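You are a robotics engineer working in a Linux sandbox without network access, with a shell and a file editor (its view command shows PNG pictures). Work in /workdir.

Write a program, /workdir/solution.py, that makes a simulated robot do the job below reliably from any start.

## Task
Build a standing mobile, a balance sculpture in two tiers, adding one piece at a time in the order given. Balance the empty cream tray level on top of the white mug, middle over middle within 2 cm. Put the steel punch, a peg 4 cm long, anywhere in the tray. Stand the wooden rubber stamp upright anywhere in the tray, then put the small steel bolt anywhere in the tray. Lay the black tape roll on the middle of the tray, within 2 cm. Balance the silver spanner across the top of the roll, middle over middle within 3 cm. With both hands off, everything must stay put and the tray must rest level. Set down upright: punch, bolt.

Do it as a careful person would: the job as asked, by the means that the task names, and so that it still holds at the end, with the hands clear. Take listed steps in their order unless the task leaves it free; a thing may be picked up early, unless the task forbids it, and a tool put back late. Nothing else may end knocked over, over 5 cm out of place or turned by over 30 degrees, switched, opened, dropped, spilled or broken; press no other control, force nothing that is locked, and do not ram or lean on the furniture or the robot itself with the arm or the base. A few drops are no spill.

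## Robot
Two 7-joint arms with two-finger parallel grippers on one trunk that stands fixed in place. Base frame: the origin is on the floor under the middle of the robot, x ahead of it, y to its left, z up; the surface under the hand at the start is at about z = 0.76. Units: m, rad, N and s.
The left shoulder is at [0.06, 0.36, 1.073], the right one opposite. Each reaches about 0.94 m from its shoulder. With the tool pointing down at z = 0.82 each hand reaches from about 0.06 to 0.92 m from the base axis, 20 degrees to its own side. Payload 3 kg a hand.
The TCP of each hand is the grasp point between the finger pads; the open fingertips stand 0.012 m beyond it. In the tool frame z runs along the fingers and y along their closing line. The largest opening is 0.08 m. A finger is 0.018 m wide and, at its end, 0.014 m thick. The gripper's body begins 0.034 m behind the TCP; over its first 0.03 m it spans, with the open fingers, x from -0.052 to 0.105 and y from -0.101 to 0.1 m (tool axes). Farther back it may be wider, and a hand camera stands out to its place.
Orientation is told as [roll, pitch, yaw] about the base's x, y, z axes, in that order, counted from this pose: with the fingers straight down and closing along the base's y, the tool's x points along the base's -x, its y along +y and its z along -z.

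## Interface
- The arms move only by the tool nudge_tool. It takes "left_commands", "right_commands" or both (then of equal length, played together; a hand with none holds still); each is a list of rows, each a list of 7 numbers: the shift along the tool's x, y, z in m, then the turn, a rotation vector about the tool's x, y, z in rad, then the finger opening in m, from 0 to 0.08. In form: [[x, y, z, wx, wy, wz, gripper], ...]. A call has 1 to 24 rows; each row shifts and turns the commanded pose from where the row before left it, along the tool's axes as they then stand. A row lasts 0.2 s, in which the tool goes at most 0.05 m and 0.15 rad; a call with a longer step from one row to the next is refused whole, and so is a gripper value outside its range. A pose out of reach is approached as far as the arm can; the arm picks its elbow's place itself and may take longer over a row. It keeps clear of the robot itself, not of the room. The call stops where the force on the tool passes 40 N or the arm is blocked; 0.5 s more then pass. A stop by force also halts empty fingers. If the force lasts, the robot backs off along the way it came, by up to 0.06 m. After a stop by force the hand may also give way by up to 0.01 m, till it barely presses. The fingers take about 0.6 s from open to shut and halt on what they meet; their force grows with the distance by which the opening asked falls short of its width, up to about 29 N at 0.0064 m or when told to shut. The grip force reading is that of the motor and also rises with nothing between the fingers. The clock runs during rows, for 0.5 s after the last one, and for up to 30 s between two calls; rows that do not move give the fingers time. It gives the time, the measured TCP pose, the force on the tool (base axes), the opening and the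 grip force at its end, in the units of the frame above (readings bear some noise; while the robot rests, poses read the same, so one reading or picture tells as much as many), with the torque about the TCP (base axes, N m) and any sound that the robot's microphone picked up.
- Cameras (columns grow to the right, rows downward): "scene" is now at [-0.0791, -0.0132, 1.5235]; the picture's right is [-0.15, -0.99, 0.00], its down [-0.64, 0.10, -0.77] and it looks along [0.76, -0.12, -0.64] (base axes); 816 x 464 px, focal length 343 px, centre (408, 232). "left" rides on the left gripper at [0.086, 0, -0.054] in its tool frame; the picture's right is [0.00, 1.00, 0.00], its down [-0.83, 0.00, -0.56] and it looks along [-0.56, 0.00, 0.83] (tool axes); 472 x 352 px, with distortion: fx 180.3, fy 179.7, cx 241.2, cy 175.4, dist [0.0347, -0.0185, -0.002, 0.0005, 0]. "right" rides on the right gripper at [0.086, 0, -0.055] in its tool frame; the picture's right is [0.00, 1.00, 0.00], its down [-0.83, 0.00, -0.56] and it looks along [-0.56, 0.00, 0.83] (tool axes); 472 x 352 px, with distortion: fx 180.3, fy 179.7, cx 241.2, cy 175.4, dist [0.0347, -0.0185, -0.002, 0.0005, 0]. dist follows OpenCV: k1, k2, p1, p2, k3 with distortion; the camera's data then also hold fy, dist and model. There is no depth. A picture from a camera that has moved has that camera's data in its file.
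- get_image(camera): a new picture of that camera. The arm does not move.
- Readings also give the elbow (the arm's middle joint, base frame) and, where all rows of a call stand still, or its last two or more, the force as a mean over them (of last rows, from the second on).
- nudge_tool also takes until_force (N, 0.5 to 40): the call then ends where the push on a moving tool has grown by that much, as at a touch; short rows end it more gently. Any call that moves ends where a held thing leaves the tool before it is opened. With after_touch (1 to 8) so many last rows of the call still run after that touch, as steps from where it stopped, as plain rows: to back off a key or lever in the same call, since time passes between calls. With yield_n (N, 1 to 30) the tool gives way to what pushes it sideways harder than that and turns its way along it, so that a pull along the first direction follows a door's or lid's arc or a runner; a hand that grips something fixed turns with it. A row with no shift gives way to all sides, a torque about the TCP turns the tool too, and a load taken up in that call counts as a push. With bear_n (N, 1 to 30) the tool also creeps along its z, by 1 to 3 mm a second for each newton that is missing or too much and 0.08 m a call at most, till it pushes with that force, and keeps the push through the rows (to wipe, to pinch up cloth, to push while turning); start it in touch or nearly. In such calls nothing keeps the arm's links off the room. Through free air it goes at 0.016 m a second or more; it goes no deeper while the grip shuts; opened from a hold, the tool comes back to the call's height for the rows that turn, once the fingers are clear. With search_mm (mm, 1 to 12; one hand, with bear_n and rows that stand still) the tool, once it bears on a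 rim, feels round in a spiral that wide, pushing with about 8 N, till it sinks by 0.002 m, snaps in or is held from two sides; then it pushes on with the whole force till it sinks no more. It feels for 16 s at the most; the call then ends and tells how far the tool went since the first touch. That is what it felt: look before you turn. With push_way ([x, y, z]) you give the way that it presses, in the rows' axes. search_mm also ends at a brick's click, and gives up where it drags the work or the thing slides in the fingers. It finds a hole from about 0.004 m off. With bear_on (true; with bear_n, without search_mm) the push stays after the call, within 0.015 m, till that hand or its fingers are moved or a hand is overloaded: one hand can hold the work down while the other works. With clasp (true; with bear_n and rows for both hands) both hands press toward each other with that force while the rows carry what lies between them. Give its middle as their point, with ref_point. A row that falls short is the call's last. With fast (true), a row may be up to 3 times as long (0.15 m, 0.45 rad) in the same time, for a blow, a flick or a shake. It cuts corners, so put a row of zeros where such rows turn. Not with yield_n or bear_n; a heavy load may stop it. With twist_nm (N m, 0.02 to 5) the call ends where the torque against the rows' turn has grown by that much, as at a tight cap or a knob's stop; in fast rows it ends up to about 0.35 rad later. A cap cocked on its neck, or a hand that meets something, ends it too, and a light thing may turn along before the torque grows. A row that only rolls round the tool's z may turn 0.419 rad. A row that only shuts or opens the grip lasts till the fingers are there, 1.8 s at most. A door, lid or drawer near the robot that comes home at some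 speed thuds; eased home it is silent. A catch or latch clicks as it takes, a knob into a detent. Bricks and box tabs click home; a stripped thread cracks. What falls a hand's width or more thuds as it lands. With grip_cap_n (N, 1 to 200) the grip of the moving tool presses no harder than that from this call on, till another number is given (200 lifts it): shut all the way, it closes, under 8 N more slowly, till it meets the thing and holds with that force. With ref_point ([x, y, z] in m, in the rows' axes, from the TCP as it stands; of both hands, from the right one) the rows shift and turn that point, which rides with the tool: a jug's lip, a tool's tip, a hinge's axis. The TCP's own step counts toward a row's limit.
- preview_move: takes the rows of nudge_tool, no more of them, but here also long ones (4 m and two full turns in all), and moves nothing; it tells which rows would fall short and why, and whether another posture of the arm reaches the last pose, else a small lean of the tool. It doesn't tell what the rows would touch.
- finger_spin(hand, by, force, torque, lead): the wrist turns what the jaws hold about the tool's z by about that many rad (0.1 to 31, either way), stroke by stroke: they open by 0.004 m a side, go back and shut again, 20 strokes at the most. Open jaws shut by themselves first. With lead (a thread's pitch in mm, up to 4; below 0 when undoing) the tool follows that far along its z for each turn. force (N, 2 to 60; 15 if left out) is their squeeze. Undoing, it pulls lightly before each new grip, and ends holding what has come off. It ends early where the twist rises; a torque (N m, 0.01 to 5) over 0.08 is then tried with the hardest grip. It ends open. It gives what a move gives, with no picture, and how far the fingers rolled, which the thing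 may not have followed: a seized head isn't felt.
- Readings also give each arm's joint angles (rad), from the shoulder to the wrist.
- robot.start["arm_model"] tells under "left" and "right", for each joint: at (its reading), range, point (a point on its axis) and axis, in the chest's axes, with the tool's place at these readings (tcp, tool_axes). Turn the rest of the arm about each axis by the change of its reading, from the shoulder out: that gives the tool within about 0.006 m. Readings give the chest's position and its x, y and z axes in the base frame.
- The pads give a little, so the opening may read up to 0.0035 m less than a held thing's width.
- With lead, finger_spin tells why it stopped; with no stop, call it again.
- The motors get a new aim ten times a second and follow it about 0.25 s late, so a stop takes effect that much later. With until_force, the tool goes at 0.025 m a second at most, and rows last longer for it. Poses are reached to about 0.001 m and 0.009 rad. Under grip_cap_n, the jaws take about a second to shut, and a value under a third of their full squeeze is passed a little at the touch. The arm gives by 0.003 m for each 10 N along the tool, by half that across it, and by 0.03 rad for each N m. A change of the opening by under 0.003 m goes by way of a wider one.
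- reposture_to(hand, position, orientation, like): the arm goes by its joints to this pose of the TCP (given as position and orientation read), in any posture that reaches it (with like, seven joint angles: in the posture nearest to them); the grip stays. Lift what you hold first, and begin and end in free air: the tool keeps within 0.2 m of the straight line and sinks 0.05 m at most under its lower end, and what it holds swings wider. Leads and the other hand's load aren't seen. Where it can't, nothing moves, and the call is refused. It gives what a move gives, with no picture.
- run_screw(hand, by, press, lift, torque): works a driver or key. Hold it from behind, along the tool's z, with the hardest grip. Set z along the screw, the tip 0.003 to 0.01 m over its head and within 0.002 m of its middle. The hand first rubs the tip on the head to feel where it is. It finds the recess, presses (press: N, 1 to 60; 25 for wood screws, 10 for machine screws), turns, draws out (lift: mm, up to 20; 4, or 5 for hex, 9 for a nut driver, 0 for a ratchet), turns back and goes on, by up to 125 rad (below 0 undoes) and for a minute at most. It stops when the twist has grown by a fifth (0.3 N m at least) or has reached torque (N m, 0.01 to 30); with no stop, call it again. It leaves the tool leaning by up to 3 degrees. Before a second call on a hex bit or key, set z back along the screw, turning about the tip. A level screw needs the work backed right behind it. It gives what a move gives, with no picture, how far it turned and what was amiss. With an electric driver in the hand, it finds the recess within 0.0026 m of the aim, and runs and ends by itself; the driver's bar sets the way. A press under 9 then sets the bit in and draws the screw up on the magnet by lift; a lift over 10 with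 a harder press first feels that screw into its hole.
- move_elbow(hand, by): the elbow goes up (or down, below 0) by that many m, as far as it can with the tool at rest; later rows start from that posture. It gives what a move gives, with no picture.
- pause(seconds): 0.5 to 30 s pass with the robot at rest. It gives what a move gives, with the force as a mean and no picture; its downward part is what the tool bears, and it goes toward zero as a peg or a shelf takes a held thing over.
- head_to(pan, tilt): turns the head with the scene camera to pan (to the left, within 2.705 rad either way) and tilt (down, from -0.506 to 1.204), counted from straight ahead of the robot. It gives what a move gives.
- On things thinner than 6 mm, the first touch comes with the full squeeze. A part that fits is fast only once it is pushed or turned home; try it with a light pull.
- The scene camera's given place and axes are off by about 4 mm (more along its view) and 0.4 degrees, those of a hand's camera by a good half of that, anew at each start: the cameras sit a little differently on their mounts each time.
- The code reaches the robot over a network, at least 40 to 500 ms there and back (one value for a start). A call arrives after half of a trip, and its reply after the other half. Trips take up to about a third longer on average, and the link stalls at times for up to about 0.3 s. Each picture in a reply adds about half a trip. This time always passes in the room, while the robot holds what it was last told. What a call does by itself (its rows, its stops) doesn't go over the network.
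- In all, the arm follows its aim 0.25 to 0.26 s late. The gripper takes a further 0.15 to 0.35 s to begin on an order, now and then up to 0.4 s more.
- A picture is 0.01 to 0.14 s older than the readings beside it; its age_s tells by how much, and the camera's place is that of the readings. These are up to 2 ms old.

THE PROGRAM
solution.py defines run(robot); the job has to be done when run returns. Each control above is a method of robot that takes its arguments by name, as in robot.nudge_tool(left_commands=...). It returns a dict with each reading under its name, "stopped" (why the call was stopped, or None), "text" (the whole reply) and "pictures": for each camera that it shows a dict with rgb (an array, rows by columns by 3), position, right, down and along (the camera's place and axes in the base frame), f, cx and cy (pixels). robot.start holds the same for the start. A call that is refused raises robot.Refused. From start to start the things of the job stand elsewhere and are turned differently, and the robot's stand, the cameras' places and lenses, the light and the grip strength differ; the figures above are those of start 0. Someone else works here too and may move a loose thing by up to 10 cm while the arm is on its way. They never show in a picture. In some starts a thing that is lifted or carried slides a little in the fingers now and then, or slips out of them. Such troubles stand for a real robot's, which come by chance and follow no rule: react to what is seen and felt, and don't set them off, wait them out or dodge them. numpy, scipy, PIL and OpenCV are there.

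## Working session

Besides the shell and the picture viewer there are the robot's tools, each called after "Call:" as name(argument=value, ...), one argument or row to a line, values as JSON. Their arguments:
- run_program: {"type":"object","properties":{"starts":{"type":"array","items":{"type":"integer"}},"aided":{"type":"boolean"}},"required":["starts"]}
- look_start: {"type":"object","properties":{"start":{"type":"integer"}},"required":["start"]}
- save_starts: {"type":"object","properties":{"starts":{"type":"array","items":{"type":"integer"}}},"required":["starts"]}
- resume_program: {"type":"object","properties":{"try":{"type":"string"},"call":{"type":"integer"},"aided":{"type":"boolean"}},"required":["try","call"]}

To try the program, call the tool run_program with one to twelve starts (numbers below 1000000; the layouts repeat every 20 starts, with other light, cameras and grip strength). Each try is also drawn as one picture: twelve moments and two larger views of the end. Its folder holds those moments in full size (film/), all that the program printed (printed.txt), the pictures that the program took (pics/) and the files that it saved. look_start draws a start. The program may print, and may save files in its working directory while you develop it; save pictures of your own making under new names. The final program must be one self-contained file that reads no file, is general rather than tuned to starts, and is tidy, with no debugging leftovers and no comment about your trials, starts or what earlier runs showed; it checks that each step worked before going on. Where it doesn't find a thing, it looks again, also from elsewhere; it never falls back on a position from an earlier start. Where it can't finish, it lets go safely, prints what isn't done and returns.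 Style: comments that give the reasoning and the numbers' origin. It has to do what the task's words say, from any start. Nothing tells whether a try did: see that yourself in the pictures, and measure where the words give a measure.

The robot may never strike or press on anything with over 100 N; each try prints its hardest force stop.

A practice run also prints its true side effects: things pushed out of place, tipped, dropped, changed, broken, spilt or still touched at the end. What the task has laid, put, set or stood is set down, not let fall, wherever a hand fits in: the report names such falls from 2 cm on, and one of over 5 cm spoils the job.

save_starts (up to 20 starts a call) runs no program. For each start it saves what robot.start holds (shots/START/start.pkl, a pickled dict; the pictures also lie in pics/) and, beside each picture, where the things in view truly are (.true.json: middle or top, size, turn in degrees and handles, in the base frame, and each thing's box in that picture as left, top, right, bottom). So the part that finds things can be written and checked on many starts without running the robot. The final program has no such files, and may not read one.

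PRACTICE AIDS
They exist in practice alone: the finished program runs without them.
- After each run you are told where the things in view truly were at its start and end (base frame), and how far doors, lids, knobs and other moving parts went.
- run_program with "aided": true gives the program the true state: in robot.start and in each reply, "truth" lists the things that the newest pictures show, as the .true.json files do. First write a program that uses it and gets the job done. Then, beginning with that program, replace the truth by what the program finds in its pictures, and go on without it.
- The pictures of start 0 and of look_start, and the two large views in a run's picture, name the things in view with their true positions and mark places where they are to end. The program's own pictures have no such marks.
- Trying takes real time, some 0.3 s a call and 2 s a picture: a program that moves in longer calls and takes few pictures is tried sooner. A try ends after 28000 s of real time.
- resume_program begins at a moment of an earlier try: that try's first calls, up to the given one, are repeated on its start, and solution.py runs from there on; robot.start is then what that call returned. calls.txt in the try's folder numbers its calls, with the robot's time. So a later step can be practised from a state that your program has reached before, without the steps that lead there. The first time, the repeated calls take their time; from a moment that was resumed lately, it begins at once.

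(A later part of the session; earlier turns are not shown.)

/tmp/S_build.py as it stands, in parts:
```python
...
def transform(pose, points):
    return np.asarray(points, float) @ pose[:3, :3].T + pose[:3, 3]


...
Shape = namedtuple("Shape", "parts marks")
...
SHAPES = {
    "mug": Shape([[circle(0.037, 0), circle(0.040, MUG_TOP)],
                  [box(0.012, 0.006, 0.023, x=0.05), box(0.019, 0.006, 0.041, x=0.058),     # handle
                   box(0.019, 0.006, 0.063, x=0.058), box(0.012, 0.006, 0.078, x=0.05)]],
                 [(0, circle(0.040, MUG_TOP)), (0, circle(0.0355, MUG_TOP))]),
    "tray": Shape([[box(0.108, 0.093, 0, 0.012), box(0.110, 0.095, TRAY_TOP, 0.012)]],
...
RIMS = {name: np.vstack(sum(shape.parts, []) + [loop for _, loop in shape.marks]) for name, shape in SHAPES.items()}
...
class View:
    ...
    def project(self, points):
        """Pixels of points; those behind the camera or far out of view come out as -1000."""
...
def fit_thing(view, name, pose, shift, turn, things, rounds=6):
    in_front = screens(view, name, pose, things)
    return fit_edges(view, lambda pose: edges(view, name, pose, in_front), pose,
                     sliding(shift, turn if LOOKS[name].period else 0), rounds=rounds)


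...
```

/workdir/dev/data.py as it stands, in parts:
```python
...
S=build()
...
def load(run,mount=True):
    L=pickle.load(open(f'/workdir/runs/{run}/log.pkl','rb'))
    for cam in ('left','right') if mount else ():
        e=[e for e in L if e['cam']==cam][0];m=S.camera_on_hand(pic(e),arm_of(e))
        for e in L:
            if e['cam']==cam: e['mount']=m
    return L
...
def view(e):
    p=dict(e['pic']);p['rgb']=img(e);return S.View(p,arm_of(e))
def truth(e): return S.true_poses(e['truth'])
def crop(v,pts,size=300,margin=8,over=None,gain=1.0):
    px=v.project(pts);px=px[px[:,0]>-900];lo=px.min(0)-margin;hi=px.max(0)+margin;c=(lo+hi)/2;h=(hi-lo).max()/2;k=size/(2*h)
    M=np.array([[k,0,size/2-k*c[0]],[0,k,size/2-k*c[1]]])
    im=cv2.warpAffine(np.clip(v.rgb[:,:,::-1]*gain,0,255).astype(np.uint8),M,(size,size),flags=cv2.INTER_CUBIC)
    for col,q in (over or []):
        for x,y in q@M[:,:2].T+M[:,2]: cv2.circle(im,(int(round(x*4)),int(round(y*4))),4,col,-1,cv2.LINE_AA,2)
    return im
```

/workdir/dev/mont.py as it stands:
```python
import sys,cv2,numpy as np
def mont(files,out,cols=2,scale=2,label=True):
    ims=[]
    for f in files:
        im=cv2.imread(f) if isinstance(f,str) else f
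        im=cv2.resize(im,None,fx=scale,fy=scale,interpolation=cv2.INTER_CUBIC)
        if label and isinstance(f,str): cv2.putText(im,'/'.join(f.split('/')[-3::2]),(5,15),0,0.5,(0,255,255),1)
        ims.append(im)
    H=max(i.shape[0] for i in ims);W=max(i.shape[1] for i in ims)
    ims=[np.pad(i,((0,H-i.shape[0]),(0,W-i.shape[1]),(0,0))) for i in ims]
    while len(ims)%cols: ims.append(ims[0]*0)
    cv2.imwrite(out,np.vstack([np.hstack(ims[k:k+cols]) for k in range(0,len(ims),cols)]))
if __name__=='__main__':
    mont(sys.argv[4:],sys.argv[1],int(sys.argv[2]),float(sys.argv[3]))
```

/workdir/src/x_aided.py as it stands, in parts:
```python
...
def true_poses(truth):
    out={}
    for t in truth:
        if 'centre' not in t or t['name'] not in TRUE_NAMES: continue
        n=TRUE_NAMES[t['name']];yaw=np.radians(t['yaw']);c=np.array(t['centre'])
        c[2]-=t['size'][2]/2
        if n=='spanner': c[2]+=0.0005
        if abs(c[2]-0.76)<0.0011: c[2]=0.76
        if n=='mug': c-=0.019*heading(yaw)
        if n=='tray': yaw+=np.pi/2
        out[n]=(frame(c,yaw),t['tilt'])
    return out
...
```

View /workdir/view/m.png

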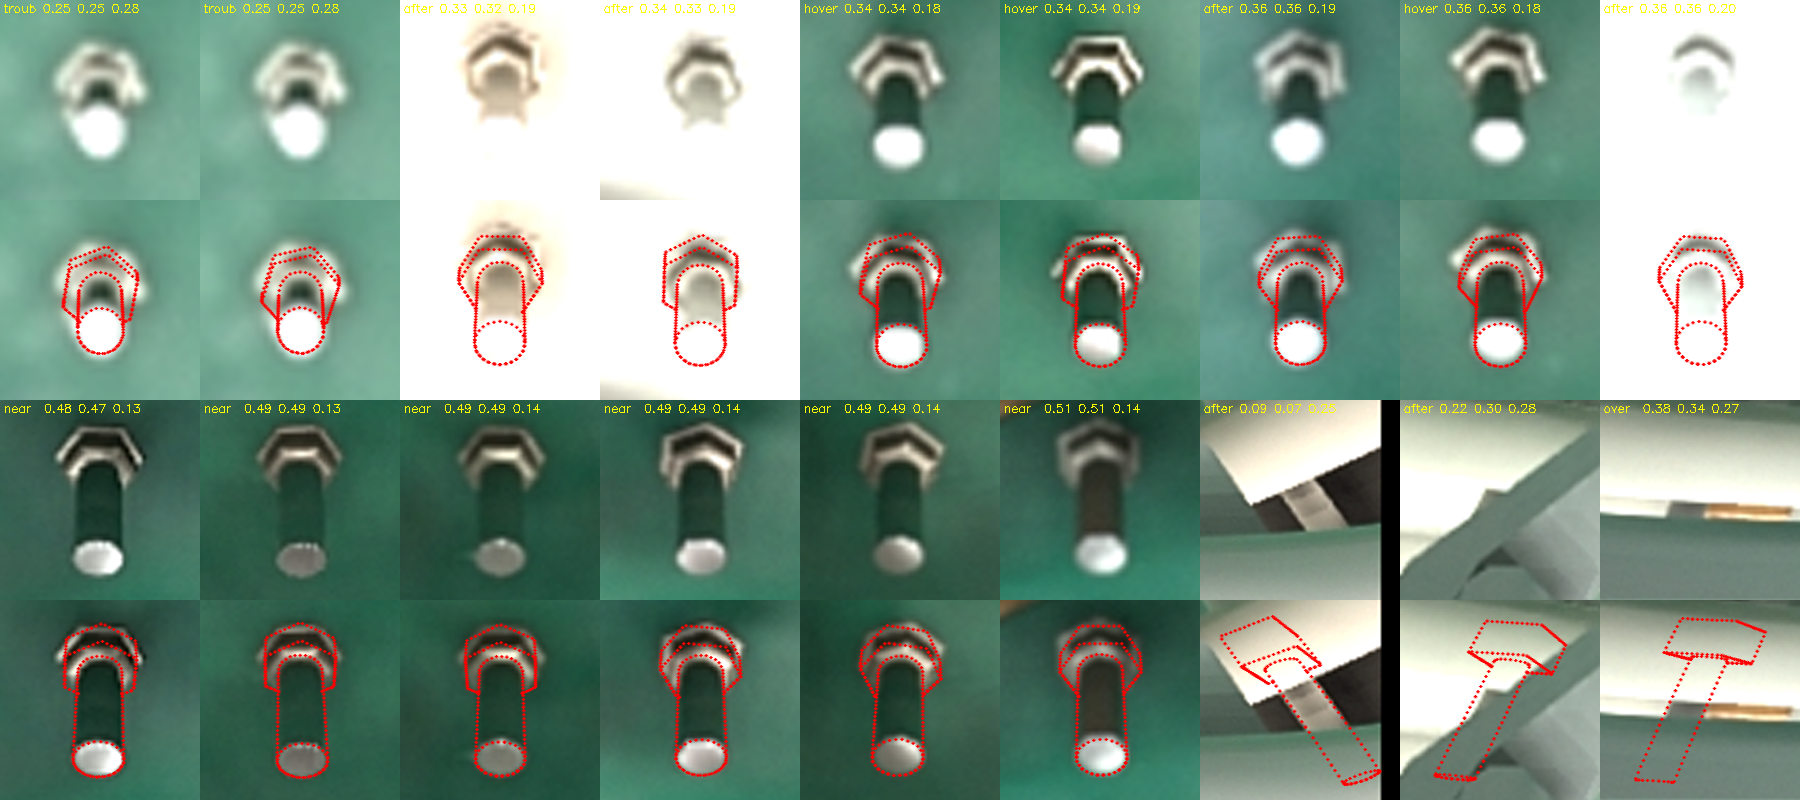

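```bash
cd /workdir; sed -i "s/        if n=='tray': yaw+=np.pi\/2/        if n=='tray': yaw+=np.pi\/2\n        if n=='bolt': yaw+=np.pi\/6/" src/x_aided.py; cd dev; cat > t.py <<'EOF'
from data import *
R=pickle.load(open('trk0.pkl','rb'))+pickle.load(open('trk1.pkl','rb'))
r=[x for x in R if x['true'] and x['n']=='bolt' and x['cam']!='scene' and x['dist']<0.28 and x['seen']>0.8][::4]
V=[];cur=None
for x in r:
    if cur!=x['run']: L=load(x['run']);cur=x['run']
    e=L[x['i']];V.append((view(e),truth(e)['bolt'][0]))
print(len(V))
c=S.circle
def test(lab,parts,marks):
    S.SHAPES['bolt']=S.Shape(parts,marks);S.RIMS['bolt']=np.vstack(sum(parts,[]))
    s=[S.fit_thing(v,'bolt',p,0.003,0.1,{}).score for v,p in V];print(lab,np.round(np.percentile(s,[0,10,50,100]),3),round(np.mean(s),3))
for R_,h in ((0.0073,0.0052),(0.0076,0.0052),(0.0079,0.0052),(0.0076,0.006),(0.0076,0.0045),(0.0082,0.0052)):
    test((R_,h),[[c(R_,0,sides=6),c(R_,h,sides=6)],[c(0.004,h),c(0.004,0.026)]],[(0,c(R_,h,sides=6)),(1,c(0.004,0.026))])
for R_,h,r2,h2 in ((0.0076,0.0052,0.0076,0.001),(0.0076,0.0055,0.007,0.001),(0.0076,0.006,0.0067,0.0015)):
    test((R_,h,r2,h2),[[c(r2,0,sides=6),c(R_,h2,sides=6),c(R_,h-h2,sides=6),c(r2,h,sides=6)],[c(0.004,h),c(0.004,0.026)]],[(0,c(r2,h,sides=6)),(1,c(0.004,0.026))])
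R_,h=0.0076,0.0052
test('nomark',[[c(R_,0,sides=6),c(R_,h,sides=6)],[c(0.004,h),c(0.004,0.026)]],[(1,c(0.004,0.026))])
for r_,t in ((0.0043,0.026),(0.0038,0.026),(0.004,0.0255),(0.004,0.0265)):
    test((r_,t),[[c(R_,0,sides=6),c(R_,h,sides=6)],[c(r_,h),c(r_,t)]],[(0,c(R_,h,sides=6)),(1,c(r_,t))])
EOF
python t.py; grep -A14 '"cover bolt"' /workdir/shots/0/pics/000_scene.true.json | tr -d ' \n' | cut -c1-250
```

```text
43
(0.0073, 0.0052) [0.303 0.354 0.415 0.588] 0.431
(0.0076, 0.0052) [0.331 0.359 0.423 0.59 ] 0.44
(0.0079, 0.0052) [0.314 0.366 0.44  0.602] 0.445
(0.0076, 0.006) [0.322 0.353 0.426 0.607] 0.442
(0.0076, 0.0045) [0.327 0.365 0.434 0.589] 0.445
(0.0082, 0.0052) [0.299 0.352 0.45  0.549] 0.442
(0.0076, 0.0052, 0.0076, 0.001) [0.331 0.359 0.423 0.59 ] 0.44
(0.0076, 0.0055, 0.007, 0.001) [0.297 0.351 0.43  0.601] 0.435
(0.0076, 0.006, 0.0067, 0.0015) [0.287 0.331 0.425 0.592] 0.436
nomark [0.324 0.382 0.477 0.595] 0.471
(0.0043, 0.026) [0.301 0.357 0.414 0.585] 0.422
(0.0038, 0.026) [0.336 0.354 0.425 0.582] 0.441
(0.004, 0.0255) [0.324 0.355 0.419 0.603] 0.438
(0.004, 0.0265) [0.322 0.374 0.438 0.6  ] 0.446
{"time_s":0.0,"things":[{"name":"sampletray","centre":[0.605,-0.278,0.772],"size":[0.19,0.22,0.025],"yaw":90.0,"tilt":0,"foot_top_z":[0.76,0.785],"box":[420,243,501,307]},{"name":"mug","centre":[0.655,0.006,0.807],"size":[0.116,0.078,0.095],"yaw":63.
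```

```bash
cd /workdir/dev; cat > t.py <<'EOF'
from data import *
ims=[]
def spanner(run,tags,k=1):
    L=load(run)
    es=[e for e in L if e['tag'] in tags and e['cam']!='scene' and 'spanner' in truth(e)]
    return es
for run,tags,sl in (('006_start33',['trouble spanner'],slice(-1,None)),('006_start23',['trouble spanner'],slice(-1,None)),('006_start22',['hover spanner','near spanner','after spanner'],slice(0,3)),('006_start34',['hover spanner'],slice(0,1))):
    for e in spanner(run,tags)[sl]:
        v=view(e);p,t=truth(e)['spanner'];print(run,e['tag'],[x for x in e['truth'] if x['name']=='spanner'])
        ims.append(crop(v,S.transform(p,S.RIMS['spanner']),600,4,gain=1.2))
mont(ims,'/workdir/view/m.png',3,1)
EOF
python t.py
```

```text
006_start33 trouble spanner [{'name': 'spanner', 'centre': [0.693, 0.393, 0.772], 'size': [0.174, 0.03, 0.009], 'yaw': 89.0, 'tilt': 90, 'foot_top_z': [0.754, 0.79], 'handles': [[0.693, 0.393, 0.772]]}]
006_start23 trouble spanner [{'name': 'spanner', 'centre': [0.557, 0.126, 0.772], 'size': [0.174, 0.03, 0.009], 'yaw': 92.0, 'tilt': 90, 'foot_top_z': [0.754, 0.79], 'handles': [[0.557, 0.127, 0.772]]}]
006_start22 hover spanner [{'name': 'spanner', 'centre': [0.591, 0.441, 0.764], 'size': [0.174, 0.03, 0.009], 'yaw': 90.0, 'tilt': 1, 'foot_top_z': [0.758, 0.769], 'handles': [[0.592, 0.442, 0.764]]}]
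006_start22 near spanner [{'name': 'spanner', 'centre': [0.591, 0.441, 0.764], 'size': [0.174, 0.03, 0.009], 'yaw': 90.0, 'tilt': 1, 'foot_top_z': [0.758, 0.769], 'handles': [[0.592, 0.442, 0.764]]}]
006_start22 after spanner [{'name': 'spanner', 'centre': [0.598, -0.006, 0.909], 'size': [0.174, 0.03, 0.009], 'yaw': 32.0, 'tilt': 1, 'foot_top_z': [0.904, 0.914], 'handles': [[0.599, -0.006, 0.909]]}]
006_start34 hover spanner [{'name': 'spanner', 'centre': [0.554, 0.382, 0.764], 'size': [0.174, 0.03, 0.009], 'yaw': 90.0, 'tilt': 1, 'foot_top_z': [0.758, 0.769], 'handles': [[0.555, 0.383, 0.764]]}]
```

View /workdir/view/m.png

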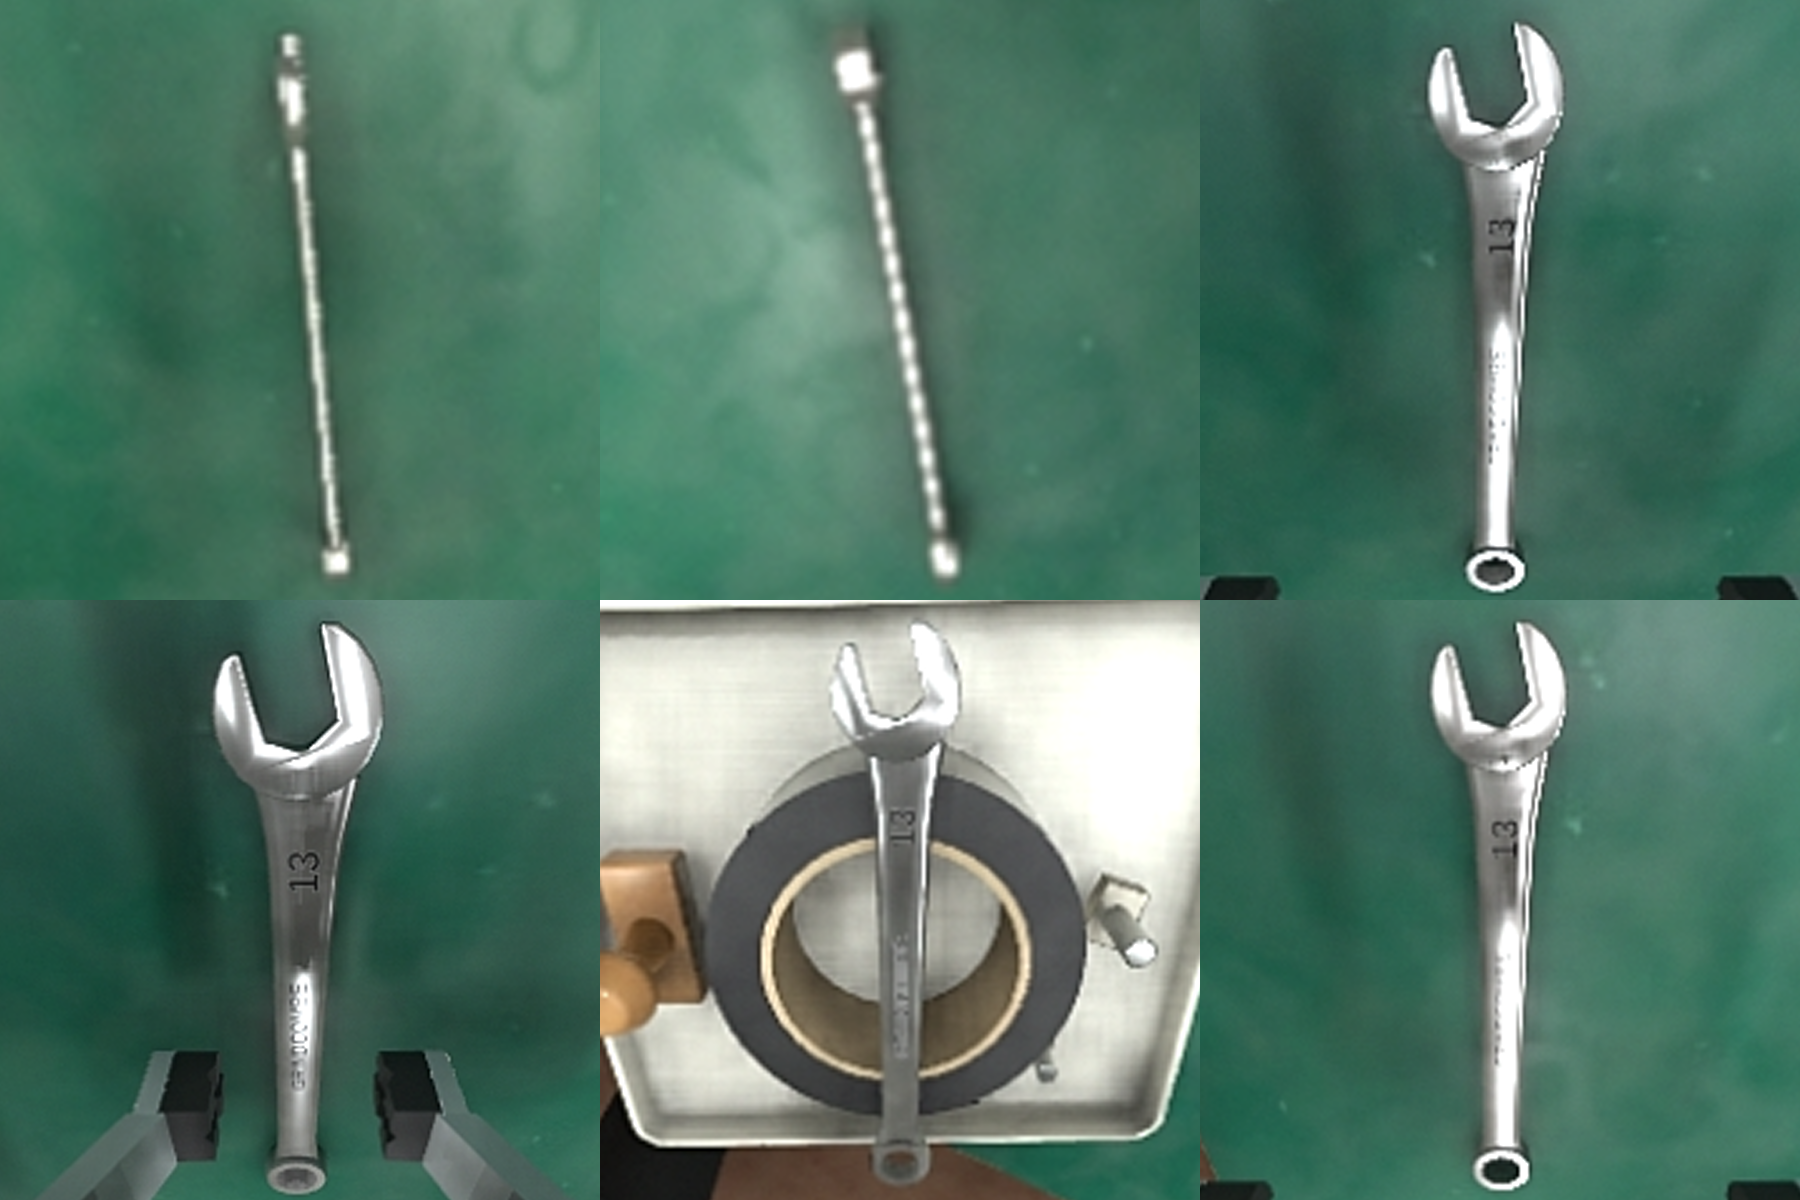

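```bash
cd /workdir/dev; cat > t.py <<'EOF'
from data import *
ims=[]
for run,tag in (('006_start22','hover spanner'),('006_start22','near spanner'),('006_start25','hover spanner'),('006_start29','hover spanner')):
    L=load(run);e=[e for e in L if e['tag']==tag][-1];v=view(e);p=truth(e)['spanner'][0]
    k=10;xs=np.arange(-95*k,95*k)/k/1000;ys=-np.arange(-20*k,20*k)/k/1000
    X,Y=np.meshgrid(xs,ys);P=S.transform(p,np.dstack([X,Y,X*0+0.005]))
    im=cv2.remap(v.rgb[:,:,::-1].copy(),v.project(P).astype(np.float32),None,cv2.INTER_CUBIC).clip(0,255).astype(np.uint8)
    for x in range(-90,95,10):
        cv2.line(im,((x+95)*k,0),((x+95)*k,40*k),(0,0,255),1);cv2.putText(im,str(x),((x+95)*k+2,12),0,0.45,(0,255,255),1)
    for y in (-10,0,10): cv2.line(im,(0,(20-y)*k),(190*k,(20-y)*k),(0,0,255),1)
    ims.append(im)
mont(ims,'/workdir/view/m.png',1,1)
EOF
python t.py
```

```text
(no output)
```

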